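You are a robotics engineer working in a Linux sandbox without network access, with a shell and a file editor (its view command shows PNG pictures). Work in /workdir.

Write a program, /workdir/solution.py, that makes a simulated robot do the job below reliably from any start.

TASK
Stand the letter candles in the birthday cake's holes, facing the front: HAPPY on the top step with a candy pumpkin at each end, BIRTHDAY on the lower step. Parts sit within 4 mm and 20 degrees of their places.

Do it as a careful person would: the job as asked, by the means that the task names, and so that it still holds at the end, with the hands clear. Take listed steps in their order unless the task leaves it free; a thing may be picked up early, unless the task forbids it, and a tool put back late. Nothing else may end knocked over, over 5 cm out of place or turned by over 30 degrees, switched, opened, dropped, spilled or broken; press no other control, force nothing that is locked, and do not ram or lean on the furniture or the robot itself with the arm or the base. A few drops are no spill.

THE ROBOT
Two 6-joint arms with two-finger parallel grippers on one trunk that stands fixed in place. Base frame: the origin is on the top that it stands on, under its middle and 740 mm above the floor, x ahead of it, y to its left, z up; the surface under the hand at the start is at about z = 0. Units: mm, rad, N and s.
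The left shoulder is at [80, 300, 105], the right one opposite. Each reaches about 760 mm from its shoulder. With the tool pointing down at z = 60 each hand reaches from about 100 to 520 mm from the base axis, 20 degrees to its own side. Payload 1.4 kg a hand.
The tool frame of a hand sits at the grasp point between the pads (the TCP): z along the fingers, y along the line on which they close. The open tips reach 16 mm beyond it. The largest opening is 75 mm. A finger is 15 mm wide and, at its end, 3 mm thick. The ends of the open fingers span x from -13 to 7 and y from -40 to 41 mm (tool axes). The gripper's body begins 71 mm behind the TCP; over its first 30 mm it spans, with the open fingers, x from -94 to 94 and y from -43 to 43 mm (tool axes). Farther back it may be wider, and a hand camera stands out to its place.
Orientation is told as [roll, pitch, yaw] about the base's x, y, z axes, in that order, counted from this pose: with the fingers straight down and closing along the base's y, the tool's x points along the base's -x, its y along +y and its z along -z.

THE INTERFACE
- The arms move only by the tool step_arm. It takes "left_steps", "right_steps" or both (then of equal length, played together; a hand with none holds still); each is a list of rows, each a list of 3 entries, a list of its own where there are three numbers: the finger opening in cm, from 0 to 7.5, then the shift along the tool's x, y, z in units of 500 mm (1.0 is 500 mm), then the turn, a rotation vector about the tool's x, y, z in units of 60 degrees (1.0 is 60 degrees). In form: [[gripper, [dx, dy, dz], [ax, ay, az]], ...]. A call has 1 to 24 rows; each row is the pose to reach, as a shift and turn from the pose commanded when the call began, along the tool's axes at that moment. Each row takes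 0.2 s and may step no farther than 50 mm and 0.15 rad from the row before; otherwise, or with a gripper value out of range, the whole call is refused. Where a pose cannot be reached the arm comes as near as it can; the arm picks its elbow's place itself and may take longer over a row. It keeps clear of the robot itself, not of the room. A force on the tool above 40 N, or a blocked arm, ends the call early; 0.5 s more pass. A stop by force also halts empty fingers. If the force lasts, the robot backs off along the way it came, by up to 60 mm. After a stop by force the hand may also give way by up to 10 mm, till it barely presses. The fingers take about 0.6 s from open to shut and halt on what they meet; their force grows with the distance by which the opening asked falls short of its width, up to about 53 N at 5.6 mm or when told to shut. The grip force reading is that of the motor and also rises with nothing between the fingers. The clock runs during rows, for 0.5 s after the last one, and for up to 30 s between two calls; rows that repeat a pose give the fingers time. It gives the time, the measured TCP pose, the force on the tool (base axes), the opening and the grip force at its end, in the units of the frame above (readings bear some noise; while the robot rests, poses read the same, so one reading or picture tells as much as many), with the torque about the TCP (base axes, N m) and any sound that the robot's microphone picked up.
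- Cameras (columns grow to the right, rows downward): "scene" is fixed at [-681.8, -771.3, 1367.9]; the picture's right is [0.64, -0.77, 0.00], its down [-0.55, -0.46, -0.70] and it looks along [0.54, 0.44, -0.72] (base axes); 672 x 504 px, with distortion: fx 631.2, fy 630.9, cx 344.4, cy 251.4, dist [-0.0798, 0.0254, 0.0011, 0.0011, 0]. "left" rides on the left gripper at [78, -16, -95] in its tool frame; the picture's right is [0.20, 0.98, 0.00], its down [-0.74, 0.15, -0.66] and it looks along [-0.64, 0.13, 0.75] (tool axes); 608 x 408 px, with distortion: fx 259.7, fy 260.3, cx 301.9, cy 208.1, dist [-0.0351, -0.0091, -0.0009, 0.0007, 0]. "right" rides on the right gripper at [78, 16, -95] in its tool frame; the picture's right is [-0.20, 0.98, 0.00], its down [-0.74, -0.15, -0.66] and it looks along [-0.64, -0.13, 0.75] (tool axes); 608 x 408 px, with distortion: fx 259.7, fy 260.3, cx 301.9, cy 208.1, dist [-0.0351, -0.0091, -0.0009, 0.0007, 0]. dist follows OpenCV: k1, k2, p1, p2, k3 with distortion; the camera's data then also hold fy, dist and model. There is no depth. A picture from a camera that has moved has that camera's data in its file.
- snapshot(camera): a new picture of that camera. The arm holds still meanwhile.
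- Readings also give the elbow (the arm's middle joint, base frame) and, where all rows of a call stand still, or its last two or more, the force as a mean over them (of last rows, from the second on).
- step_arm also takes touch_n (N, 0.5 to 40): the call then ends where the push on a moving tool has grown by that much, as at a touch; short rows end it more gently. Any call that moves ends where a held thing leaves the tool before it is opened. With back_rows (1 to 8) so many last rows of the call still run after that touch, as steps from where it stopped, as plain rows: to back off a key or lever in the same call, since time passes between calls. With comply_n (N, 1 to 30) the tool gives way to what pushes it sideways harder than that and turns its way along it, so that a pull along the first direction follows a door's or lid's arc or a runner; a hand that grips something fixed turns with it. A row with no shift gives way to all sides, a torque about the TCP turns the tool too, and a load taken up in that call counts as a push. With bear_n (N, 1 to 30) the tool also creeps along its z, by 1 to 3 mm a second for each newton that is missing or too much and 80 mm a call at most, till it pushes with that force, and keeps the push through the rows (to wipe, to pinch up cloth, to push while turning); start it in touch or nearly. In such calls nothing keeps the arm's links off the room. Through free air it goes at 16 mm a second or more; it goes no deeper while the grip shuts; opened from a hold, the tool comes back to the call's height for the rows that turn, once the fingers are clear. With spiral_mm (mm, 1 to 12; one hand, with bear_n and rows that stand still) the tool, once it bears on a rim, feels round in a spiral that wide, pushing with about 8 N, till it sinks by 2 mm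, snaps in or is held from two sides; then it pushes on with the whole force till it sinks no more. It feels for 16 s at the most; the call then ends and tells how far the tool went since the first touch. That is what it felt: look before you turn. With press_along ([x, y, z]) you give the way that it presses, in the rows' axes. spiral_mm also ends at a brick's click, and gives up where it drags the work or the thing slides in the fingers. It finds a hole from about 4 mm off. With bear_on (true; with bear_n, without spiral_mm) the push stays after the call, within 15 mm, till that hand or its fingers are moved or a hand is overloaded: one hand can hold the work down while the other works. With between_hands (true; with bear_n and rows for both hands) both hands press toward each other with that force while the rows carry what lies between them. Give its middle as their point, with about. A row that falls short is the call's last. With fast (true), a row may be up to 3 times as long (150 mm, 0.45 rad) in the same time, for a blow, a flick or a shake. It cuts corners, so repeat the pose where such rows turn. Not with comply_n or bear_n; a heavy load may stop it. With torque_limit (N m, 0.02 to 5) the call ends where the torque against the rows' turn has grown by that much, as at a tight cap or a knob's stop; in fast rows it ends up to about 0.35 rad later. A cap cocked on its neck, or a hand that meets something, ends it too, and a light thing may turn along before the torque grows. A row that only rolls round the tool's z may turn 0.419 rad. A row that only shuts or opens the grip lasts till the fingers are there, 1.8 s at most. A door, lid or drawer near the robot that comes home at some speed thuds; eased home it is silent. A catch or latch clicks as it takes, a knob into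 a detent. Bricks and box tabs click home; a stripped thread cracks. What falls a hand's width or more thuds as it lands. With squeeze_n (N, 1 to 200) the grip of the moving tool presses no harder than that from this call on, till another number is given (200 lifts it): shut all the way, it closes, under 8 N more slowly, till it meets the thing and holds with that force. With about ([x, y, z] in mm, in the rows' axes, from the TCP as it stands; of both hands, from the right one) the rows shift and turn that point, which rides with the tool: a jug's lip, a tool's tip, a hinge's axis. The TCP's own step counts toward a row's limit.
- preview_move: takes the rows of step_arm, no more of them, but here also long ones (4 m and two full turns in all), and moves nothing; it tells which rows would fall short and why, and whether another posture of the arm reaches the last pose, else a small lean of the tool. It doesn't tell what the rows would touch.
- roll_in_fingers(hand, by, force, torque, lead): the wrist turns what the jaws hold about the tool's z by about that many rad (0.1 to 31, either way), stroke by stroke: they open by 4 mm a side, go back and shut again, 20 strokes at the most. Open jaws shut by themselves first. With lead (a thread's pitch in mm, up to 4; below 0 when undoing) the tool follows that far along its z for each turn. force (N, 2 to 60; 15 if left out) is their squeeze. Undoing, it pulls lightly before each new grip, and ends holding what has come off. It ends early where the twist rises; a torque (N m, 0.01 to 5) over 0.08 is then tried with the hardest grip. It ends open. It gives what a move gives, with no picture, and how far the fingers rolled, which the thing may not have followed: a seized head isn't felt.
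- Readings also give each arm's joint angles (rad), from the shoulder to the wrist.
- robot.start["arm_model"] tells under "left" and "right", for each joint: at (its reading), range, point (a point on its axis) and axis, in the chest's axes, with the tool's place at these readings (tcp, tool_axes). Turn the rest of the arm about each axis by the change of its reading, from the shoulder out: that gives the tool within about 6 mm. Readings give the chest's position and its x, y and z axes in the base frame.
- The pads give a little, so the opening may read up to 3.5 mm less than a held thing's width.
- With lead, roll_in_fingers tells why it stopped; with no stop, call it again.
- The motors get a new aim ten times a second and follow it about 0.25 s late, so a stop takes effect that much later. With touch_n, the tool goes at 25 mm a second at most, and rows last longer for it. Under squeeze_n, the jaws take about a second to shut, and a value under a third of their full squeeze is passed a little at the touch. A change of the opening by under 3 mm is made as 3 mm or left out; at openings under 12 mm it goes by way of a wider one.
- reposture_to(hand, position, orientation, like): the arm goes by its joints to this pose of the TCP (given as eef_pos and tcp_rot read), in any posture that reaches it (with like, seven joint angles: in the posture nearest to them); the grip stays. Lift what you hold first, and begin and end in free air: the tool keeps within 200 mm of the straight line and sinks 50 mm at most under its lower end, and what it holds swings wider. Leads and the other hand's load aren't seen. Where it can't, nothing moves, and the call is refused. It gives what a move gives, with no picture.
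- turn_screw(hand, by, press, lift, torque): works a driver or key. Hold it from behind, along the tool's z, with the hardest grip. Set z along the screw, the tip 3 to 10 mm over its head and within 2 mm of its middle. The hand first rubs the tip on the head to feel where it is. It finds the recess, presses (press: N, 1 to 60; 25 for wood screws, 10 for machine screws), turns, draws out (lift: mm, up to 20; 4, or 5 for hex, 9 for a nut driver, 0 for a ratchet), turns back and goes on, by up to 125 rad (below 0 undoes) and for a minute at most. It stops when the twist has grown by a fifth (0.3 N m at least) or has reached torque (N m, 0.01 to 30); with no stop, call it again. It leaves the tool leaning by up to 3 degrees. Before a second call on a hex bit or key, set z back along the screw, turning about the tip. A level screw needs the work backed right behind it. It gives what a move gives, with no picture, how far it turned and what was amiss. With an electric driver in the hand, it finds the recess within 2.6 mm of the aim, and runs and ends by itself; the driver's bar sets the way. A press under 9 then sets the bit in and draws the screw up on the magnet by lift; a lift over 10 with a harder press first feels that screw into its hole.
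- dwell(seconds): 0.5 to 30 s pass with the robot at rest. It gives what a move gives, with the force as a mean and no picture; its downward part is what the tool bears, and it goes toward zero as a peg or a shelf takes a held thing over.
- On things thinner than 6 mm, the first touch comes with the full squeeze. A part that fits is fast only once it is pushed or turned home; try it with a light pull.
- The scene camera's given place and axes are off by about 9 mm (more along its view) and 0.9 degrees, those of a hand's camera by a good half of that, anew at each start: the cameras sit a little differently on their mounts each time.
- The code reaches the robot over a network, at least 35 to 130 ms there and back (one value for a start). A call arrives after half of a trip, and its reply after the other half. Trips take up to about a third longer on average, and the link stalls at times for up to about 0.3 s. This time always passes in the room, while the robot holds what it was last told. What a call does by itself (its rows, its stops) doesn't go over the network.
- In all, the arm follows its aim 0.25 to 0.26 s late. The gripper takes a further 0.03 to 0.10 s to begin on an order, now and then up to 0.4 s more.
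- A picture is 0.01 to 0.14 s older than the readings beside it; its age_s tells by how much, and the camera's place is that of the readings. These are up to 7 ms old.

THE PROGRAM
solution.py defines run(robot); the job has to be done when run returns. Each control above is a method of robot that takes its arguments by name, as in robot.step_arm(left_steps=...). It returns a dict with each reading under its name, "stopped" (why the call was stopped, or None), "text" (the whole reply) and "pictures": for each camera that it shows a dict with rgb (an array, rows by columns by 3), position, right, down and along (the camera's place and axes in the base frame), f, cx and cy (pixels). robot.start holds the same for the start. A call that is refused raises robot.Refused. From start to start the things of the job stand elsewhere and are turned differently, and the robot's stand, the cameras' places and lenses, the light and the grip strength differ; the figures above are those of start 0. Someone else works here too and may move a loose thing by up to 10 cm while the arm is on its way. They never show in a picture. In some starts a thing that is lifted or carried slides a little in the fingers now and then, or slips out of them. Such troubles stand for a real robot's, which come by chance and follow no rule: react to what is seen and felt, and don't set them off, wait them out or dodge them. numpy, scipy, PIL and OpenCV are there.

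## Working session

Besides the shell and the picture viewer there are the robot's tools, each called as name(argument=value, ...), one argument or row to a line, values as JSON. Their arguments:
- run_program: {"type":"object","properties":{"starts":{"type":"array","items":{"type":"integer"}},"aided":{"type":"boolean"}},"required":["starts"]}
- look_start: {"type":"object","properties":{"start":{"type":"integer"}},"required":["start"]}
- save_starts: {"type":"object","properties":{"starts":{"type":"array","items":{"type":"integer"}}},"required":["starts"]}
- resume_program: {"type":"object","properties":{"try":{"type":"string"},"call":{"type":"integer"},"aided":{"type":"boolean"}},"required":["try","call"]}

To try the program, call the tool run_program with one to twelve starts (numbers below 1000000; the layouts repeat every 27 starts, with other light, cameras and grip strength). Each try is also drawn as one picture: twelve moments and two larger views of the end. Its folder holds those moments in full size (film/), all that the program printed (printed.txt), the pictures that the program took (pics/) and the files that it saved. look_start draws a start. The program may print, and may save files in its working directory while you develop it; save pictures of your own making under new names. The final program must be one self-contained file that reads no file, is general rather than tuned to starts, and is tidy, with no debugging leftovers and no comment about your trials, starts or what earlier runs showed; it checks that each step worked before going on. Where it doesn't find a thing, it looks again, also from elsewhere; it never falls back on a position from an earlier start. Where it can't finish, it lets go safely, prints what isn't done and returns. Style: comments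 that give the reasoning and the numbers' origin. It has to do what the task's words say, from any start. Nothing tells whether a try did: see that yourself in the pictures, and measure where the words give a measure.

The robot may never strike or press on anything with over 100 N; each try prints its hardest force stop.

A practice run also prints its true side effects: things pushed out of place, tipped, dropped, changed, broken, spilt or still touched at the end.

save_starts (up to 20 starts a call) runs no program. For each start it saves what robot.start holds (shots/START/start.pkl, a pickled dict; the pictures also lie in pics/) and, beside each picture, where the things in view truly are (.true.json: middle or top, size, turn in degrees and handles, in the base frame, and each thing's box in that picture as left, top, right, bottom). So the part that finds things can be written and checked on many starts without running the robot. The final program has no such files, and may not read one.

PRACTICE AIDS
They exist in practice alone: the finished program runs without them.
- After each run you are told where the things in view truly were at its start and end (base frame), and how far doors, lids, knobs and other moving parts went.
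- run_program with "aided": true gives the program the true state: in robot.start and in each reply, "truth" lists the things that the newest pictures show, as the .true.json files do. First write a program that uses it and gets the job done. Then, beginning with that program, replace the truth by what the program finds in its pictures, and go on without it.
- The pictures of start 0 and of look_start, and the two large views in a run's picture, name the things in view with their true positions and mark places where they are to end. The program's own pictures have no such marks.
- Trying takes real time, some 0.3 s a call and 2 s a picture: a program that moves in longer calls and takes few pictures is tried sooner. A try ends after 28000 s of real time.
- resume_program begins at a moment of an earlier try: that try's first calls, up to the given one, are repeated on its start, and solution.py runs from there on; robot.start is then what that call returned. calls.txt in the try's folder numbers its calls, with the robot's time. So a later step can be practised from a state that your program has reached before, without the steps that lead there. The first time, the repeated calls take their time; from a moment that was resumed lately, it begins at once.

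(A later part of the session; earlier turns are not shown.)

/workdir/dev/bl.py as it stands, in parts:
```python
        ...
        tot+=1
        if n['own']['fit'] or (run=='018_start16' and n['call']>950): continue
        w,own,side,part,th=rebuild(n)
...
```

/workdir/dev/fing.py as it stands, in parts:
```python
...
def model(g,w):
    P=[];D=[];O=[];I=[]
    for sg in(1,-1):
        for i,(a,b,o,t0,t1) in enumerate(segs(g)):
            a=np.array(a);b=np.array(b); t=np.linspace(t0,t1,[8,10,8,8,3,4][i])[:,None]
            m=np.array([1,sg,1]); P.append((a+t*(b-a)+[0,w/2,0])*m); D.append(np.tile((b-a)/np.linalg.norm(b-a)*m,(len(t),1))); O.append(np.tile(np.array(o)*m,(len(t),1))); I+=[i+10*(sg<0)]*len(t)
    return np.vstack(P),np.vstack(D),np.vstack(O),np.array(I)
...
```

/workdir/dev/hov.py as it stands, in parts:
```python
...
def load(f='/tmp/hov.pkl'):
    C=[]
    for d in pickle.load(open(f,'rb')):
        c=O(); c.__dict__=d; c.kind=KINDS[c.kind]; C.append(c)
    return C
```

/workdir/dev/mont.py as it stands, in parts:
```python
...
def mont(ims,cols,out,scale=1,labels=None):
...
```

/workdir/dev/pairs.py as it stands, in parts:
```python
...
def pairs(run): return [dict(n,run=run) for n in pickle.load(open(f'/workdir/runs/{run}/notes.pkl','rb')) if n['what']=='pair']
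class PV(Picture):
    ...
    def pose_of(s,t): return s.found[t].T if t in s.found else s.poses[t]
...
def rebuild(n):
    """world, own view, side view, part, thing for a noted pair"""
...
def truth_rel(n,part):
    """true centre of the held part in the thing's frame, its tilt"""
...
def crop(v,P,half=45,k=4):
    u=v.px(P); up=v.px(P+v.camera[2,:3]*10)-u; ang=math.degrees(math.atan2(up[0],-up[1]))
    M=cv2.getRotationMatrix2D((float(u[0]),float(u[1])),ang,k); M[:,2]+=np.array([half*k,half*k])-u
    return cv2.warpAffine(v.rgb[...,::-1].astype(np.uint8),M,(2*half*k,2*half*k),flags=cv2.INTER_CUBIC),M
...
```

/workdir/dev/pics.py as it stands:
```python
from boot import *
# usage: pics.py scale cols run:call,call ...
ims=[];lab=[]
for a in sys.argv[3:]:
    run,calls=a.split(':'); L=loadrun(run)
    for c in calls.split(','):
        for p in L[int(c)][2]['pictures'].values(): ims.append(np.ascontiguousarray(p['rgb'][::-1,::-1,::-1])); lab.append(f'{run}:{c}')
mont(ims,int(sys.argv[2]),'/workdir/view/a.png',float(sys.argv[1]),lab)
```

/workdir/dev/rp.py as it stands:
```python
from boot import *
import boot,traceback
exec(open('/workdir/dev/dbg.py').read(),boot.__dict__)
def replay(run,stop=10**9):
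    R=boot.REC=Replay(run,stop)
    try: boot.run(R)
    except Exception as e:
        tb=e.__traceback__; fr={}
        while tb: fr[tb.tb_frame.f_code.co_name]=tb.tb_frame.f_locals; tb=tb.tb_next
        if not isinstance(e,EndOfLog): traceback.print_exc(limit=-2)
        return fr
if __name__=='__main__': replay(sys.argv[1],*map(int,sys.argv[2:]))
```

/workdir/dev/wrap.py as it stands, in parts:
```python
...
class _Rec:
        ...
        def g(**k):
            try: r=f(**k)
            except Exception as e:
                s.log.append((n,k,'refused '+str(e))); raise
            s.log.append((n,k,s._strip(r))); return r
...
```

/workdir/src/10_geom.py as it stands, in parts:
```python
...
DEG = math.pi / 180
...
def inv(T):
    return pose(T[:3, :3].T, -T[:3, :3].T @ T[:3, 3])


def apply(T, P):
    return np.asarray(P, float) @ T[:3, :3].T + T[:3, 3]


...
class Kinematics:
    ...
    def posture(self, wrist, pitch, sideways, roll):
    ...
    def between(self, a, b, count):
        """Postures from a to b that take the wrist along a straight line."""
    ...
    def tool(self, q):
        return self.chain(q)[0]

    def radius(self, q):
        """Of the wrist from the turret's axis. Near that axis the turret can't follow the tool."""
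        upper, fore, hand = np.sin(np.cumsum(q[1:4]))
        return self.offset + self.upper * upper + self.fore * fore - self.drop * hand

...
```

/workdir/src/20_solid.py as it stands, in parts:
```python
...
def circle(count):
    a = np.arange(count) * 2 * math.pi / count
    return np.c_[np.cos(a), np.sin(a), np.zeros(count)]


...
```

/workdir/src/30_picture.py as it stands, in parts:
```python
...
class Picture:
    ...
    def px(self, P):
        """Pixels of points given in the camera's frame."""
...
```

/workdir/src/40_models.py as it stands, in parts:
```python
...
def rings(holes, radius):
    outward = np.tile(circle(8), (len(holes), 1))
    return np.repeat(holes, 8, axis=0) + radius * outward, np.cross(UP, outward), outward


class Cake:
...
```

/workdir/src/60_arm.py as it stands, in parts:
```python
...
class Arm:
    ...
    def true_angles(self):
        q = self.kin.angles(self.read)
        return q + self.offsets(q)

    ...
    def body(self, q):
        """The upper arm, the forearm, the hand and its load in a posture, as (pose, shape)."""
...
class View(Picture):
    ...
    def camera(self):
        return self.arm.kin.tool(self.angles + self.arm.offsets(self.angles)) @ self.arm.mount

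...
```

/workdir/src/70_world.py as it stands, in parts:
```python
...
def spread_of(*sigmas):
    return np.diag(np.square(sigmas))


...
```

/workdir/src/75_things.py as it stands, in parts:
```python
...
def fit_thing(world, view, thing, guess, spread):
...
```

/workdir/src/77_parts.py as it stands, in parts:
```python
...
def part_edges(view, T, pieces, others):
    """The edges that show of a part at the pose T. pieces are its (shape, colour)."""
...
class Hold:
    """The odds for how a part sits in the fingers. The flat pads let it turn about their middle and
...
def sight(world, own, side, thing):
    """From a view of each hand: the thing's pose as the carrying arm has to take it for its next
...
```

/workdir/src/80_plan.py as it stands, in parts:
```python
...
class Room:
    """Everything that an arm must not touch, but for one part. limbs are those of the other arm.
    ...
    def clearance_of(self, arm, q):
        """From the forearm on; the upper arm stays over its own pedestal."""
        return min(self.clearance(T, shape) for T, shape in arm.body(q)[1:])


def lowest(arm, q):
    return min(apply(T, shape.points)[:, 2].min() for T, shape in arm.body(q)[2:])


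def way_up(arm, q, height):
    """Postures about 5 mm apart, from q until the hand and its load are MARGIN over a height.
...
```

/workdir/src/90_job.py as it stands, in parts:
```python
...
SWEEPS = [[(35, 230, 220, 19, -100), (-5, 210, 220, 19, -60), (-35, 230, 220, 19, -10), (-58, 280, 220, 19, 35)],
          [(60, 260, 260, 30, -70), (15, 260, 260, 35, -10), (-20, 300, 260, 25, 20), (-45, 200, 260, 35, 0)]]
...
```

View /workdir/view/a.png

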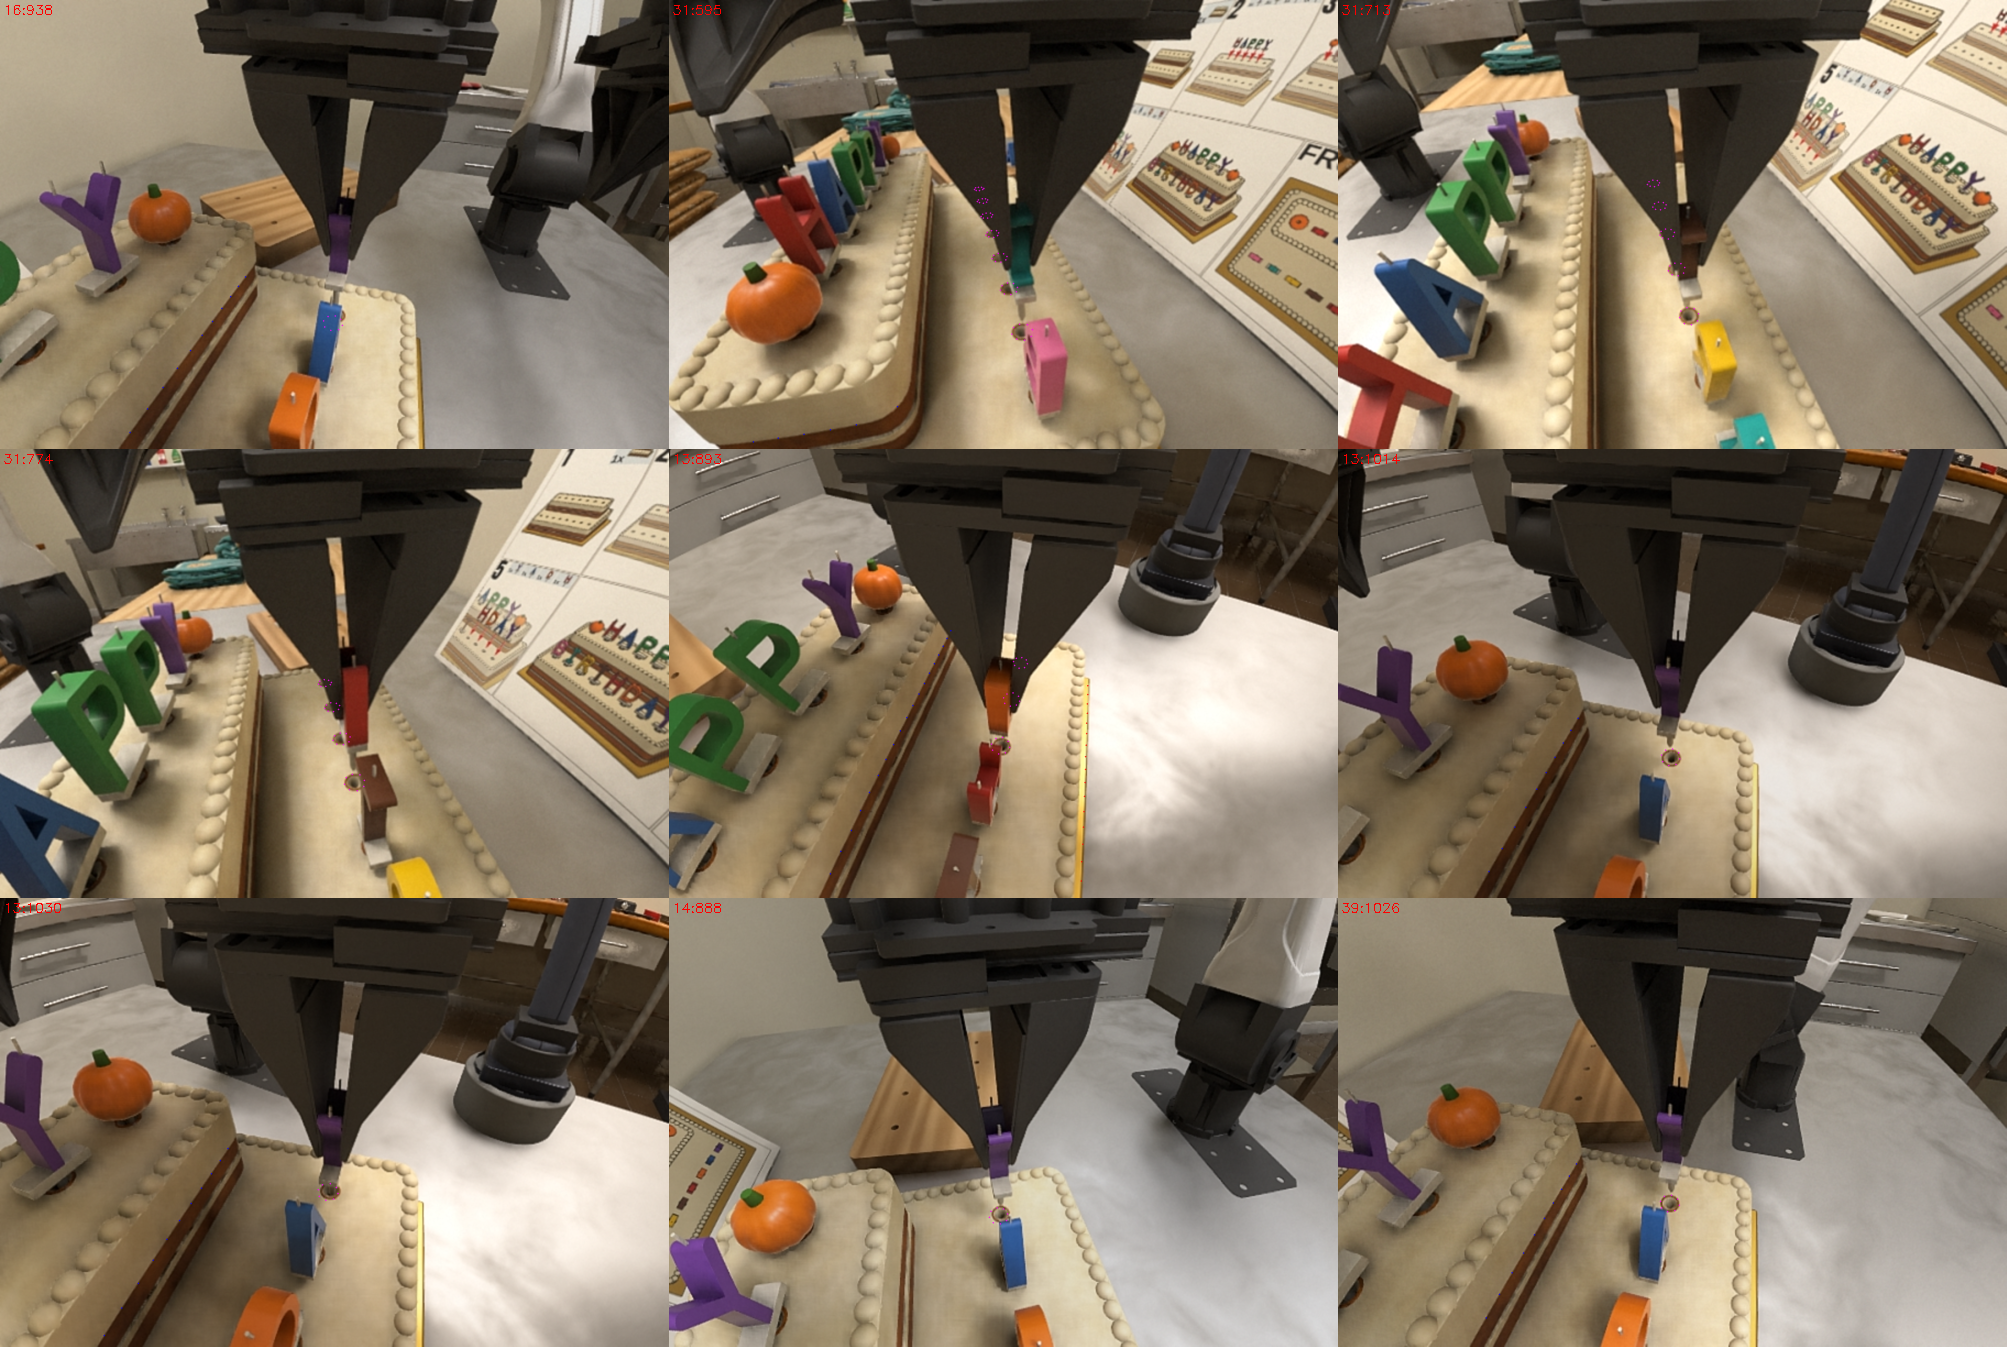

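```bash
cd /workdir; python - <<'E'
import pickle,re
L=pickle.load(open('runs/018_start28/log.pkl','rb'))
txt=open('runs/018_start28/printed.txt').read()
i=txt.index('MOVE hole 0'); print(txt[i-8:i+2600])
cl=[int(m[1]) for m in re.finditer(r'\[(\d+)\]  closed width (2\d|1\d)',txt)]
for c in cl[:4]:
    for i in range(c-1,c+8):
        n,k,r=L[i]; p=[t for t in r.get('truth') or [] if 'pumpkin' in t['name'] and t['centre'][1]>200]
        print(i,n[:4],r['left_eef_pos'],r['left_force'],r['left_width'],r['left_finger_force'],p and (p[0]['centre'],p[0]['tilt']),(r['stopped'] or '')[:60])
    print()
last=None
for i,(n,k,r) in enumerate(L):
    p=[t for t in r.get('truth') or [] if 'pumpkin' in t['name'] and t['centre'][1]>200]
    if p and p[0]['centre']!=last: last=p[0]['centre']; print(int(r['time_s']),last,end='; ')
E
```

```text
]
[357] MOVE hole 0 pumpkin cost 37.1 left tilt 20 cake [-102.   42.  108.] -60
[361] look left block:59/60@365,376,103 cake:49/56@380,31,-85
    confirm pumpkin 12/71 [ 6.6 -2.3 -0.1] [-0.   0.2  0. ]
Trying again: the pumpkin does not show where it stood
[364] look right block:89/103@400,-303,97
[367] look left block:82/89@365,376,103
[369] look left cake:91/111@380,30,-85
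parts H1/3 T7/-173 P4/-1 H2/174 I0/171 Y5/-3 pumpkin4/60 B5/-178 A7/-180 D6/-178 P3/3 Y3/-164 R2/-164 A2/3 pumpkinNone/0 places 3
left [ 0.8 -0.7 -1.5  1.3  0.2 -1.1] [-1.8  3.4  4.3] [ 0.3  0.3 -0.3  0.7  1.5 -0.1]
right [ 1.6 -0.3 -2.1 -0.3 -2.2 -0.7] [-0.3  3.9 -1.2] [-0.2 -0.  -0.4  0.6  1.5  0.2]
[369] MOVE hole 0 pumpkin cost 36.1 left tilt 20 cake [-102.   42.  108.] 0
[372] look left block:89/94@365,376,103
    confirm pumpkin 61/69 [-0.2  0.1  0.4] [ 1.  -0.5  0. ]
[377] look left block:60/69@365,376,103
    confirm pumpkin 64/70 [ 1.   0.  -0.4] [ 0.4  0.5 -0. ]
[377]  second True True [-0.4  0.3 -0.6] [ 0.4  0.4 -0.2]
[384]  closed width 25.6 miss [ 0.3 -0.3  0.7] y 0.9
Trying again: the pumpkin has slipped out of the fingers
[393] look right block:82/96@400,-303,97
[396] look left block:82/93@364,390,104
[398] look left cake:90/105@380,30,-85
parts H1/3 T7/-173 P4/-1 H2/174 I0/171 Y5/-3 pumpkin4/60 B5/-178 A7/-180 D6/-178 P3/3 Y3/-164 R2/-164 A2/3 pumpkinNone/0 places 4
left [ 0.8 -0.7 -1.5  1.3  0.2 -1.2] [-1.8  3.4  4.3] [ 0.4  0.3 -0.3  0.7  1.5 -0.1]
right [ 1.6 -0.3 -2.1 -0.3 -2.2 -0.7] [-0.3  3.9 -1.1] [-0.3  0.  -0.4  0.6  1.4  0.2]
[398] MOVE hole 0 pumpkin cost 36.6 left tilt 20 cake [-102.   42.  108.] 30
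[401] look left block:81/87@364,391,104
    confirm pumpkin 66/69 [ 0.  -0.4  0.2] [ 1.  -0.9  0. ]
[407] look left block:56/65@364,391,104
    confirm pumpkin 65/69 [-0.3  0.1  0.3] [ 0.  -0.2 -0. ]
[407]  second True True [-0.6  0.6 -0.9] [ 0.1 -0.3 -0.1]
[414]  closed width 25.9 miss [-0.   0.2  0.8] y 0.9
Trying again: the left arm was stopped: stopped in row 2 (left hand): the held thing left the tool; the commanded pose is now the measured one
[423] look right block:78/94@400,-303,97
[426] look left block:90/92@359,388,121
[428] look left cake:86/111@380,30,-86 block:41/56@400,-303,97
parts H1/3 T7/-173 P4/-1 H2/174 I0/171 Y5/-3 pumpkin4/60 B5/-178 A7/-180 D6/-178 P3/3 Y3/-164 R2/-164 A2/3 pumpkinNone/0 places 5
left [ 0.9 -0.6 -1.6  1.3  0.2 -1.2] [-1.8  3.5  4.3] [ 0.4  0.3 -0.3  0.7  1.5 -0.1]
right [ 1.6 -0.3 -2.1 -0.3 -2.2 -0.7] [-0.3  3.8 -1.1] [-0.3  0.  -0.4  0.6  1.4  0.2]
[428] MOVE hole 0 pumpkin cost 37.7 left tilt 20 cake [-102.   42.  108.] 90
[430]
383 step [387.1, 345.3, 48.3] [-6.8, -0.8, -1.2] 41.4 0.1 ([385.0, 345.0, 30.0], 1) 
384 step [388.1, 345.8, 48.9] [-0.2, -0.1, 4.0] 25.6 18.1 ([386.0, 346.0, 30.0], 1) 
385 step [388.5, 346.0, 52.8] [-2.1, -0.1, 2.2] 25.6 17.4 ([387.0, 345.0, 30.0], 1) 
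386 step [390.0, 344.2, 58.7] [4.9, -0.7, 3.2] 25.6 16.2 ([388.0, 344.0, 30.0], 1) 
387 step [390.2, 342.0, 63.8] [0.7, -4.9, 10.8] 11.9 1.1 ([387.0, 349.0, 30.0], 0) 
388 step [389.0, 342.8, 62.3] [-0.5, -1.2, -0.2] 0.7 0.0 ([384.0, 360.0, 30.0], 1) stopped in row 1 (left hand): the held thing left the tool; 
389 repo [389.0, 342.8, 62.4] [0.3, 0.0, 0.1] 0.7 0.0 ([384.0, 360.0, 30.0], 1) 
390 step [258.4, 400.9, 210.6] [4.5, -0.7, 3.7] 0.7 0.0 ([384.0, 360.0, 30.0], 1) 
391 step [252.9, 430.3, 220.0] [2.2, 0.2, 4.2] 0.7 0.1 ([384.0, 360.0, 30.0], 1) 

413 step [385.0, 359.4, 48.7] [1.5, -0.1, 2.0] 40.7 0.0 ([384.0, 360.0, 30.0], 1) 
414 step [385.6, 358.9, 48.4] [-3.0, 1.6, 0.3] 25.9 16.1 ([385.0, 360.0, 30.0], 1) 
415 step [386.9, 358.3, 52.0] [3.9, 0.8, -1.9] 25.2 16.1 ([386.0, 359.0, 30.0], 1) 
416 step [387.0, 358.3, 52.5] [1.4, -0.1, -3.8] 25.2 16.5 ([386.0, 360.0, 30.0], 1) 
417 step [384.9, 359.4, 58.6] [-4.3, 0.5, -1.1] 24.8 22.0 ([384.0, 361.0, 30.0], 1) 
418 step [385.0, 360.8, 70.4] [0.8, -0.4, -1.9] 10.4 0.0 ([385.0, 363.0, 30.0], 1) stopped in row 2 (left hand): the held thing left the tool; 
419 repo [385.3, 359.5, 71.3] [2.0, -0.7, 2.5] 0.0 23.6 ([385.0, 363.0, 30.0], 1) 
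420 step [256.1, 425.5, 218.1] [2.7, -0.4, 2.6] 0.0 23.5 ([384.0, 363.0, 30.0], 1) 
421 step [253.5, 429.6, 219.6] [3.3, -1.0, 3.8] 0.0 23.8 ([384.0, 363.0, 30.0], 1) 

441 step [381.3, 362.5, 50.7] [0.3, 0.3, 3.5] 41.4 0.2 ([381.0, 361.0, 30.0], 1) 
442 step [381.0, 362.6, 48.4] [-1.1, -0.8, -0.7] 25.9 14.5 ([381.0, 361.0, 30.0], 1) 
443 step [380.9, 362.6, 50.9] [0.1, 0.8, -16.7] 25.9 15.8 ([381.0, 362.0, 30.0], 1) 
444 step [379.4, 361.4, 52.7] [-0.8, -1.4, -4.5] 25.6 14.6 ([380.0, 361.0, 30.0], 1) 
445 step [379.5, 362.6, 58.0] [1.9, -1.4, -8.8] 25.9 15.8 ([380.0, 362.0, 30.0], 1) 
446 step [383.3, 364.5, 73.6] [0.2, -0.5, 1.7] 0.0 0.1 ([384.0, 363.0, 30.0], 1) stopped in row 2 (left hand): the held thing left the tool; 
447 repo [383.2, 364.7, 73.7] [2.1, -0.1, 1.4] 0.0 0.1 ([383.0, 363.0, 30.0], 1) 
448 step [256.3, 431.6, 220.8] [3.1, -0.9, 2.6] 0.0 0.0 ([383.0, 363.0, 30.0], 1) 
449 step [256.1, 431.6, 220.6] [2.3, -1.0, 2.3] 0.0 0.1 ([383.0, 363.0, 30.0], 1) 

481 step [380.5, 363.4, 48.8] [-0.3, 1.0, 2.8] 41.0 0.0 ([382.0, 362.0, 30.0], 1) 
482 step [381.2, 363.2, 47.6] [0.1, 1.2, 0.2] 25.6 12.1 ([381.0, 362.0, 30.0], 1) 
483 step [382.0, 364.1, 52.1] [0.6, 3.5, 0.2] 24.8 15.4 ([379.0, 363.0, 30.0], 1) 
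484 step [380.7, 363.2, 57.0] [-1.5, -0.7, -6.1] 24.8 18.1 ([378.0, 362.0, 30.0], 0) 
485 step [384.0, 364.2, 70.2] [0.3, -0.2, 0.1] 10.4 0.1 ([378.0, 362.0, 30.0], 1) stopped in row 2 (left hand): the held thing left the tool; 
486 repo [384.0, 364.1, 70.2] [0.4, -1.1, 0.4] 0.0 19.2 ([378.0, 362.0, 30.0], 1) 
487 step [259.1, 429.1, 220.6] [3.6, -0.6, 2.7] 0.0 19.6 ([378.0, 362.0, 30.0], 1) 
488 step [258.9, 429.2, 220.5] [2.4, -0.1, 2.8] 0.0 19.8 ([378.0, 362.0, 30.0], 1) Traceback (most recent call last):
  File "<stdin>", line 9, in <module>
KeyError: 'left_eef_pos'
```

```bash
cd /workdir/dev; cat > /tmp/r1.py <<'E'
import sys; sys.path.insert(0,'/workdir/dev')
from rp import *
fr=replay('018_start16',28)
w=fr['run']['world']; L,R=w.arms
print(L.true_angles()/DEG,R.true_angles()/DEG,L.tool()[:3,3])
goal=posture(L,*SWEEPS[0][0]); room=Room(w,limbs=R.body(R.true_angles())); start=L.true_angles()
up,down=way_up(L,start,Cake.height),way_up(L,goal,Cake.height)
print(len(up),len(down),[room.clearance_of(L,q) for q in (start,up[-1],down[-1])])
arch=np.outer(np.sin(np.linspace(0, math.pi, 121)), (0, 0.6, 0.5, 0, 0, 0))
for rise in (0,.1,.2,.35):
    for ac in (np.linspace(up[-1], down[-1], 121), L.kin.between(up[-1], down[-1], 121)):
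        ac=ac-rise*arch
        print(rise,'low',min(lowest(L,q) for q in ac[::4]).round(),'rad',min(L.kin.radius(q) for q in ac[::4]).round(),np.array([room.clearance_of(L,q) for q in ac[::8]]).round())
E
OMP_NUM_THREADS=1 python /tmp/r1.py | tail -22 | cut -c1-200
```

```text
[10] look left cake:186/187@287,37,-92
[12] look left cake:178/187@293,43,-91 block:75/81@332,-308,57
[15] look right cake:133/144@294,44,-91 block:68/68@333,-306,57
[17] look right cake:179/192@294,45,-90 block:59/61@334,-304,57
[19] look right cake:211/232@295,45,-90
[21] look right cake:183/216@294,45,-90 block:52/53@334,-304,57 block:51/51@303,376,91
[24] look left block:49/49@303,376,91
[27] look left block:55/55@334,-305,57
parts P4/-171 B5/-179 A7/-177 D6/-178 Y3/-169 R2/-170 A0/167 pumpkin1/90 P1/173 I0/176 H6/170 H2/171 T7/-178 Y3/-176 pumpkin4/60 places 3
left [ 1.8 -0.7  0.5  1.3 -1.2 -1. ] [ 2.  -0.4 -6.6] [-0.9  0.7 -0.2  0.7  0.2  1.2]
right [ 1.1 -0.4 -0.6 -1.5  0.5 -3.7] [ 2.2  0.7 -7.8] [-0.4 -0.4  0.   0.2  0.3  1. ]
[27] MOVE hole 1 H cost 22.5 right tilt 32 cake [-68.  42. 108.] 0
[ -70.2   35.4   55.5 -139.5    0.4   -0.3] [-20.5 -23.1  90.5 -86.3  -4.2  85.7] [ 256.1 -241.9  124.4]
15 1 [np.float64(6.034994503336691), np.float64(-1.5560244153351732), np.float64(103.5211780810767)]
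0 low 172.0 rad 174.0 [ -2.  49.  64.  86. 101. 106. 110. 113. 116. 117. 120. 139. 151. 134. 121. 104.]
0 low 172.0 rad 163.0 [ -2.  30.  58.  74.  75.  76.  77.  79.  81.  84.  86.  89.  94.  99. 103. 104.]
0.1 low 172.0 rad 174.0 [ -2.  50.  74.  87. 107. 132. 151. 155. 155. 153. 148. 151. 149. 139. 120. 104.]
0.1 low 172.0 rad 156.0 [ -2.  31.  63.  77.  82.  95. 106. 116. 115. 108. 101. 106. 103. 108. 107. 104.]
0.2 low 172.0 rad 174.0 [ -2.  53.  76. 104. 123. 145. 154. 158. 158. 157. 155. 153. 149. 137. 122. 104.]
0.2 low 172.0 rad 146.0 [ -2.  33.  60.  73.  84.  95. 110. 118. 121. 113. 116. 120. 115. 112. 112. 104.]
0.35 low 172.0 rad 174.0 [ -2.  51.  81. 109. 132. 156. 160. 161. 159. 157. 154. 150. 146. 143. 129. 104.]
0.35 low 172.0 rad 126.0 [ -2.  35.  61.  73.  83.  93. 105. 114. 130. 125. 118. 115. 115. 119. 114. 104.]
```

```bash
cd /workdir; python - <<'E'
import pickle,re,math,json
import numpy as np
L=pickle.load(open('runs/018_start28/log.pkl','rb'))
last=None
for i,(n,k,r) in enumerate(L):
    T=r.get('truth') or []
    p=[t for t in T if 'pumpkin' in t['name'] and t['centre'][1]>200]
    b=[t for t in T if 'block' in t['name'] and t['centre'][1]>200]
    if p and b:
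        a=math.radians(b[0]['yaw']); d=np.array(p[0]['centre'])-b[0]['centre']
        s=(round(d[0]*math.cos(a)+d[1]*math.sin(a)),round(-d[0]*math.sin(a)+d[1]*math.cos(a)),b[0]['centre'],b[0]['yaw'],b[0].get('tilt'))
        if s!=last: print(i,int(r['time_s']),s,p[0]['centre'][2])
        last=s
for s in (1,28):
    for c in ('left','scene'):
        print(s,[ (t['name'],t['centre'],t['yaw'],t.get('tilt')) for t in json.load(open(f'shots/{s}/pics/000_{c}.true.json'))['things'] if ('pumpkin' in t['name'] or 'block' in t['name']) and t['centre'][1]>200])
E
grep "look left.*block" runs/018_start28/printed.txt | grep -o "^\[[0-9]*\]\|block:[0-9/]*@3[0-9]*,3[0-9,]*" | paste -sd' ' | sed 's/block:[0-9/]*//g' | tr ' ' '\n' | uniq -f0 | grep @ | uniq | paste -sd' '; cd dev; python pics.py 0.9 3 018_start28:361,372,377,396,426,407
```

```text
1 [('candy pumpkin', [403.0, 349.0, 30.0], 42.0, 1)]
1 [('candy pumpkin', [403.0, 349.0, 30.0], 42.0, 1)]
28 [('candy pumpkin', [403.0, 349.0, 30.0], 42.0, 1)]
28 [('candy pumpkin', [403.0, 349.0, 30.0], 42.0, 1)]
@369,371,103 @367,374,103 @365,376,103 @365,376,104 @365,376,103 @364,390,104 @364,391,104 @359,388,121 @358,390,121 @358,389,121 @359,389,126 @358,389,126 @360,392,114 @360,393,114 @365,385,117 @366,384,117 @365,385,117 @368,380,120 @368,379,120 @368,380,120 @367,380,120 @368,380,120 @367,381,120 @368,380,120 @368,381,120 @367,381,120 @367,380,120 @367,381,120 @375,380,116 @375,381,116 @376,380,113 @376,381,113 @372,380,111 @373,381,111 @372,381,111 @368,378,107 @367,379,107 @367,380,107 @370,381,104 @370,382,104 @374,382,102 @376,378,98 @376,379,98 @376,380,98 @369,376,96
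```

View /workdir/view/a.png

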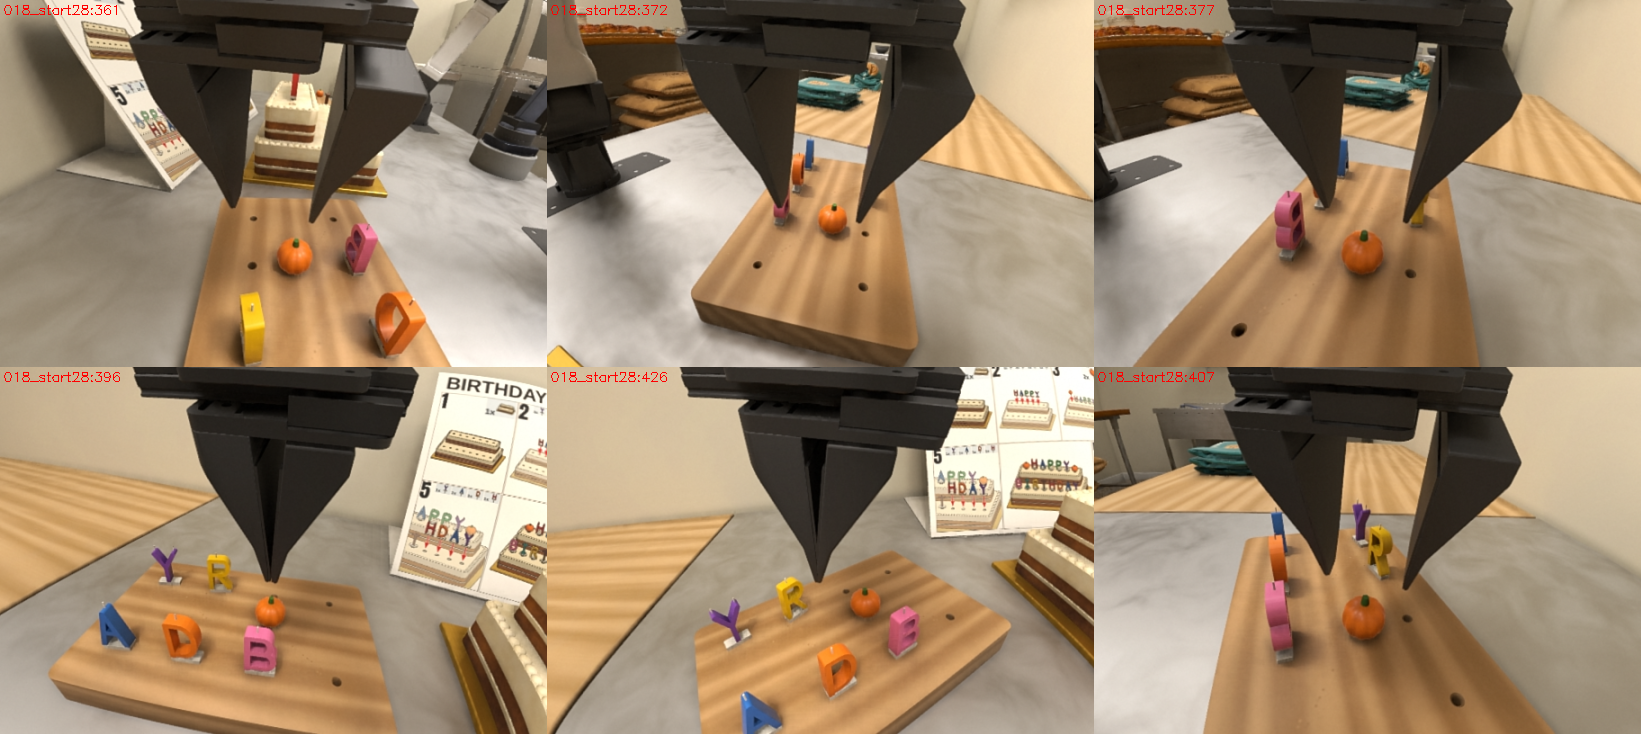

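```bash
cd /workdir; grep -B14 -A12 "Trying" runs/018_start31/printed.txt | cut -c1-170; echo; grep -B14 -A22 "Trying" runs/018_start13/printed.txt | cut -c1-170; grep -h second runs/018*/printed.txt | awk '{print $3,$4}' | sort | uniq -c; grep -h second runs/018*/printed.txt | sed 's/[][]/ /g' | awk '{for(i=5;i<=7;i++){s[i]+=$i*$i; if($i*$i>m[i])m[i]=$i*$i};n++}END{for(i=5;i<=7;i++)print sqrt(s[i]/n),sqrt(m[i])}'
```

```text
    confirm Y 70/74 [-0.5 -0.2 -0.5] [ 0.8 -0.1 -1.4]
[919]  second True True [-1.6  0.4 -0.7] [ 0.7 -0.1 -1.2]
[926]  closed width 8.4 miss [-0.1 -0.2  0.4] y 0.7
[937] look left cake:65/67@325,22,90
[939] watch 359.48488870821063 [142.7   0.5 304.1]
[940] look right cake:43/56@325,22,90 block:54/73@377,370,107
[950] look left cake:48/49@325,22,90
[951] look right cake:42/56@325,22,90 block:58/75@377,370,107
      hold turn 0.3 shift [ 1.4 -1.2] left [ 0.7 -0.4] [951] h12 steer [ 0.1 -0.6  0.4] tip [ 3.6 -0.1 12.5] doubt 0.5 F [ 1.1 -0.6 -0.4]
[955] look left cake:46/47@325,22,90
[956] look right cake:38/54@325,22,90 block:62/75@377,370,107
      hold turn 0.3 shift [ 1.5 -1.3] left [-0.3 -0.4] [956] h5 steer [-0.8  0.5  0.3] tip [ 1.  -2.   3.8] doubt 0.4 F [ 4.8 -0.3  2.3]
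[960] look left cake:46/47@325,22,90
[961] look right block:64/76@377,370,107
Trying again: the cake is out of sight
[964] MOVE hole 14 Y cost 25.8 left tilt 20 block [-84. -40.  28.] -30
[966] look left block:84/90@377,369,107 cake:54/65@324,27,89
[968] watch 387.95084796585877 [137.1 133.9 206.6]
[969] look right block:122/160@377,369,107
[977] look left block:69/80@377,368,107 cake:54/57@325,26,89
[978] look right block:124/158@377,368,107
      hold turn 0.2 shift [ 1.4 -1.1] left [-0.5  0. ] [978] h12 steer [ 0.4 -0.3 -0.7] tip [ 0.  -0.3 12. ] doubt 0.3 F [0.3 0.5 1.8]
[983] look left block:66/78@377,368,107 cake:54/56@325,26,89
[984] look right block:118/156@377,368,107
      hold turn -0.0 shift [ 1.6 -1.1] left [-0.  -0.3] [984] h5 steer [-1.2  0.3 -0.3] tip [ 0.3 -0.9  4.5] doubt 0.2 F [7.9 0.2 0.5]
[986] look left block:64/73@377,368,107 cake:54/56@325,26,89
[987] look right block:112/152@377,368,107
      hold turn 0.0 shift [ 1.7 -1.2] left [ 0.1 -0.9] [987] h-2 steer [-0.1 -0.  -0.8] tip [ 0.2  0.3 -1.6] doubt 0.2 F [7.  0.6 1.1]
[996] look right block:113/149@377,368,107
    confirm Y 75/75 [ 0.7 -0.2  0.1] [-0.5 -0.6  2.7]
[996] MOVE hole 14 Y cost 12.7 left tilt 8 cake [119. -44.  62.] 0
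[1001] look left block:118/119@377,368,107
    confirm Y 45/64 [ 0.3  0.7 -0.2] [ 0.8 -0.5 -1.6]
[1006] look left block:114/115@377,368,107
    confirm Y 72/76 [ 0.3  0.3 -0.8] [0.2 0.6 0.3]
[1006]  second True True [ 2.3  1.3 -1.5] [0.3 0.4 0.5]
[1012]  closed width 8.4 miss [-0.4 -0.5 -0.5] y -0.3
[1022] look left block:75/75@377,368,107
[1023] watch 425.50387914625236 [111.5 -53.5 336.2]
[1024] look right block:66/66@385,-307,82
Trying again: the right hand finds no place to watch from
[1027] MOVE hole 14 Y cost 26.4 left tilt 8 block [-84. -40.  28.] 0
[1030] look left block:70/71@377,368,107
[1032] watch 343.26325128535325 [211.2 113.9 206.6]
[1033] look right block:58/67@377,368,107
[1040] look left block:91/100@377,368,107
[1041] look right block:58/65@377,368,107
      hold turn 1.4 shift [ 0.2 -1.4] left [0.3 0.2] [1041] h12 steer [ 0.4 -0.4  1.2] tip [-1.9  0.3 12.3] doubt 0.2 F [3.4 0.2 2.4]
[1046] look left block:85/99@378,368,107
[1047] look right block:56/64@378,368,107
      hold turn 1.5 shift [ 0.2 -1.4] left [ 0.1 -0.2] [1047] h5 steer [-0.6 -0.3  0.1] tip [ 1.7 -0.7  5. ] doubt 0.1 F [-1.5  0.7 -0.5]
[1051] look left block:81/96@378,368,107
[1052] look right block:54/63@378,368,107

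      hold turn -0.0 shift [ 0.6 -0.6] left [ 0.1 -0. ] [184] h5 steer [-0.3 -0.6  0.5] tip [-0.8  0.6  4.7] doubt 0.0 F [4.4 1.9 3.2]
[186] look right cake:52/52@329,-92,-162
[187] look left cake:88/93@329,-92,-162
      hold turn -0.0 shift [ 0.7 -0.7] left [ 0.2 -0.4] [187] h-2 steer [0.4 0.4 0.5] tip [ 0.7  0.9 -2.9] doubt 0.0 F [6.3 2.8 2.7]
[196] look left cake:86/90@329,-92,-162
    confirm A 85/86 [-0.9  0.1  0.1] [ 0.3 -0.7  3.4]
[196] MOVE hole 3 P cost 25.5 right tilt 20 cake [  0.  42. 108.] 0
[200] look right block:84/86@384,-439,89 cake:94/112@318,-73,-162
    confirm P 65/75 [-0.2  0.6  0.2] [1.1 0.6 4.6]
[205] look right block:79/81@384,-439,89
    confirm P 79/79 [-0.5 -0.3 -0.2] [-0.3  0.3  0.8]
[205]  second True True [ 1.  -0.  -0.1] [-0.3  0.2  0.5]
[211]  closed width 8.4 miss [ 0.1  0.6 -0.4] y 0.1
[220] look right cake:79/86@328,-92,-162 block:60/75@384,-439,89 block:76/85@345,211,100
Trying again: the cake has been moved, or the P has slid
[221] MOVE hole 3 P cost 11.0 right tilt 20 cake [  0.  42. 108.] 0
[223] look right cake:81/82@329,-92,-162 block:69/85@385,-440,89 block:69/78@345,211,100
[224] watch 226.5659517427711 [283.9  68.3 198.5]
[225] look left cake:123/128@329,-92,-162
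[230] look right cake:61/61@329,-92,-162
[231] look left cake:122/128@329,-93,-162
      hold turn 0.0 shift [ 0.8 -0.9] left [0.2 0.3] [231] h12 steer [ 0.5 -0.6 -0.5] tip [ 1.  -0.8 13.5] doubt 0.0 F [5.7 3.1 3.9]
[233] look right cake:62/62@329,-92,-162
[234] look left cake:123/127@329,-93,-162
      hold turn -0.0 shift [ 0.9 -1. ] left [0.2 0. ] [234] h5 steer [ 0.7 -0.3 -0. ] tip [ 0.6 -0.3  5.1] doubt 0.0 F [5.6 2.6 3.3]
[236] look right cake:60/61@329,-93,-162
[237] look left cake:120/124@329,-93,-162
      hold turn -0.0 shift [ 1.  -1.1] left [0.2 0. ] [237] h-2 steer [ 0.1 -0.4 -0.2] tip [-0.1 -0.8 -1.9] doubt 0.0 F [4.8 2.9 2.9]
[246] look left cake:117/120@329,-93,-162
    confirm P 96/116 [-1.5 -0.6  0.4] [ 0.6 -3.6  1.7]
[246] MOVE hole 4 P cost 10.8 right tilt 26 cake [ 34.  42. 108.] 0
[249] look right block:82/83@345,210,100
    confirm P 75/81 [-0.1  0.5  0.5] [0.6 1.1 5. ]
[254] look right block:78/81@345,210,100
    confirm P 76/79 [-0.3 -0.1 -0. ] [-0.7  0.6  0.4]
[254]  second True True [ 0.8  0.6 -1.3] [-0.7  0.6  0.3]
[262]  closed width 8.4 miss [0.3 0.1 1.3] y 0.9
      1 False True
    117 True True
1.08967 3.6
0.783517 2.6
0.76141 1.8
```

```bash
cd /workdir/dev; cat > /tmp/r2.py <<'E'
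import sys; sys.path.insert(0,'/workdir/dev')
from pairs import *
def show(w,v,th,T,sp,k=2):
    E=[]
    oF=boot.Fit
    class F(oF):
        def in_view(s,pic,edges): g=oF.in_view(s,pic,edges); E[:]=g; return g
    boot.Fit=F; f=fit_thing(w,v,th,T,sp+spread_of(2,2,.5,.003,.003,.02)); boot.Fit=oF
    im=cv2.resize(v.rgb[...,::-1].astype(np.uint8),None,fx=k,fy=k,interpolation=cv2.INTER_CUBIC)
    if E:
      for u,h in zip(np.concatenate([g[1] for g in E]),f.hits): cv2.circle(im,tuple(np.round((u+.5)*k-.5).astype(int)),2,(0,255,0) if h else (0,0,255),-1)
    return im[::-1,::-1].copy(),f
if __name__=='__main__':
    ims=[];lab=[]
    for a in sys.argv[1:]:
        run,c=a.split(':')
        for n in pairs(run):
            for key in('own','side'):
                if n[key]['call']==int(c):
                    w,own,side,part,th=rebuild(n); v=own if key=='own' else side
                    im,f=show(w,v,th,*v.expect); ims.append(im); lab.append(f'{a} {f.met}/{f.seen}')
    mont(ims,2,'/workdir/view/a.png',0.8,lab)
E
cp /tmp/r2.py hits.py; OMP_NUM_THREADS=1 python hits.py 018_start31:956 018_start31:987 018_start13:893 018_start16:944
```

```text
(no output)
```

View /workdir/view/a.png

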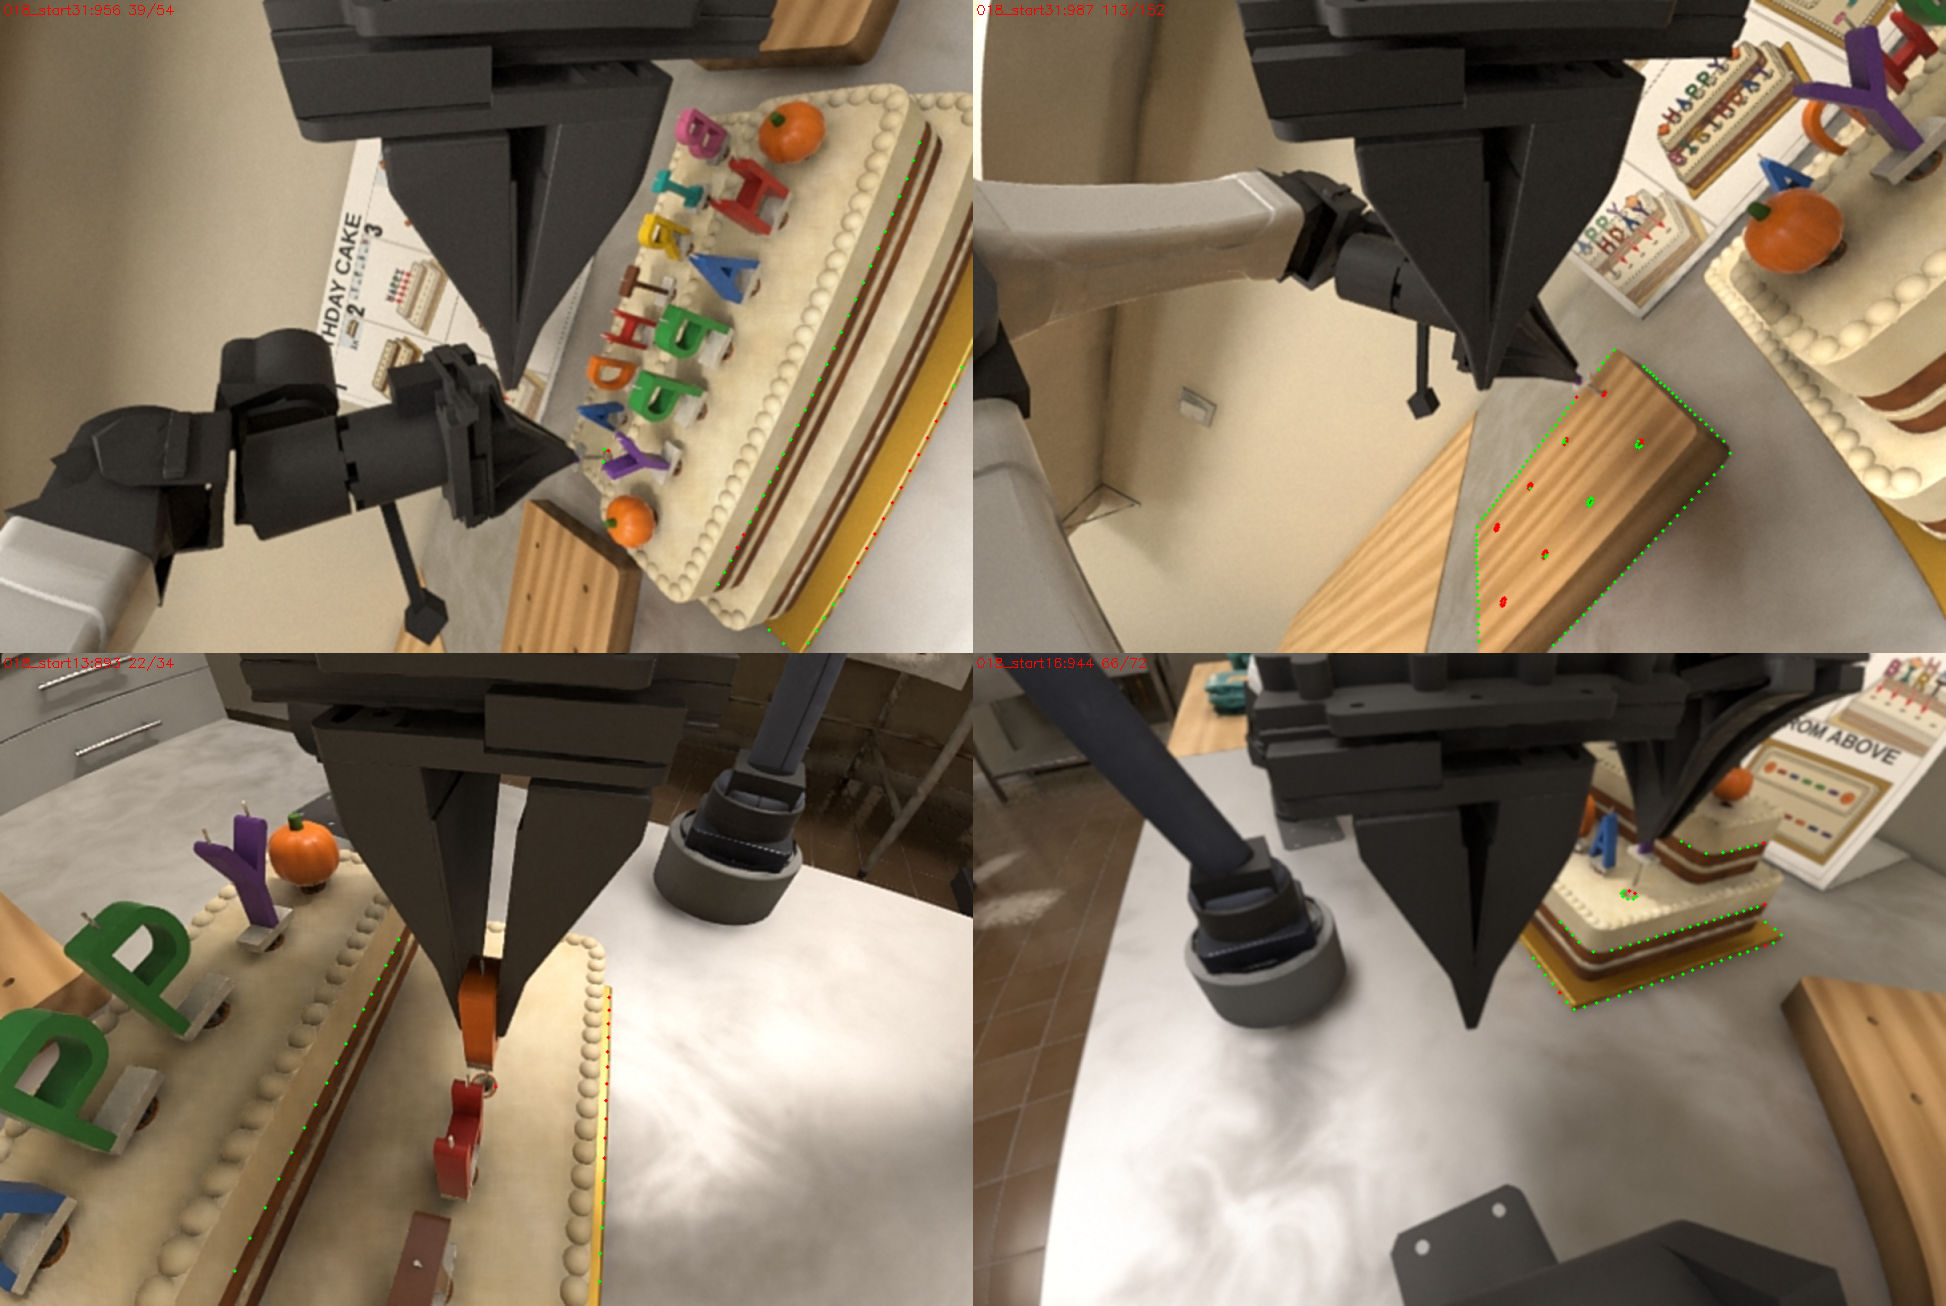

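```bash
cd /workdir/dev; cat > hs.py <<'E'
from pairs import *
# reruns the sighting over the noted pairs of an insertion and draws the result
def groups(run):
    G=[]
    for n in pairs(run):
        if G and n['call']-G[-1][-1]['call']<12 and n['kind']==G[-1][-1]['kind']: G[-1].append(n)
        else: G.append([n])
    return G
def rerun(g,refit=False):
    hold=None; out=[]
    for n in g:
        w,own,side,part,th=rebuild(n)
        if hold is None: hold=Hold(part)
        else: part.local=hold.part.local; hold.part=part
        own.arm.hold=hold
        base,doubt=sight(w,own,side,th)
        X=inv(base)@own.camera@inv(own.arm.mount)@part.local
        out.append((n,w,own,side,part,th,X,doubt,truth_rel(n,part)))
    return out
if __name__=='__main__':
    ims=[];lab=[]
    for a in sys.argv[1:]:
        run,c=a.split(':'); g=[g for g in groups(run) if g[0]['call']-6<=int(c)<=g[-1]['call']+1][0]
        for n,w,own,side,part,th,X,doubt,tr in rerun(g):
            T=side.pose_of(th); im,M=crop(side,apply(T@X,[0,0,-5]),30,7); ims.append(im.copy()); lab.append(str(side.call))
            def dot(P,col):
                for u in side.px(P): cv2.circle(im,tuple(np.round(M@[*u,1]).astype(int)),1,col,-1)
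            for G in part_edges(side,T@X,part.kind.pieces+[(p,None) for p in part.kind.pale],[]): dot(apply(T@X,G[0]),(0,255,0))
            dot(apply(T,rings(th.model.holes,5.4)[0]),(255,0,0)); ims.append(im); lab.append('')
            print(side.call,'est',apply(X,[0,0,9])-n['seat'][:3,3],'true',tr and tr[0]-n['seat'][:3,3],'eye',apply(inv(T),[0,0,0])-n['seat'][:3,3],doubt)
    mont(ims[0::2]+ims[1::2],len(ims)//2,'/workdir/view/a.png',1,lab[0::2]+lab[1::2])
E
OMP_NUM_THREADS=1 python hs.py 018_start16:944
```

```text
939 est [-3.82 -1.25 40.84] true [-5.39 -0.06 39.  ] eye [ 189.61 -202.52  164.14] 0.639588785833805
944 est [ 0.03  2.24 34.07] true [-1.5   3.08 32.  ] eye [ 189.25 -202.69  164.09] 0.4525236638494918
947 est [-0.06  1.43 27.7 ] true [-2.5   3.04 24.  ] eye [ 189.77 -204.37  166.69] 0.30394499707402667
```

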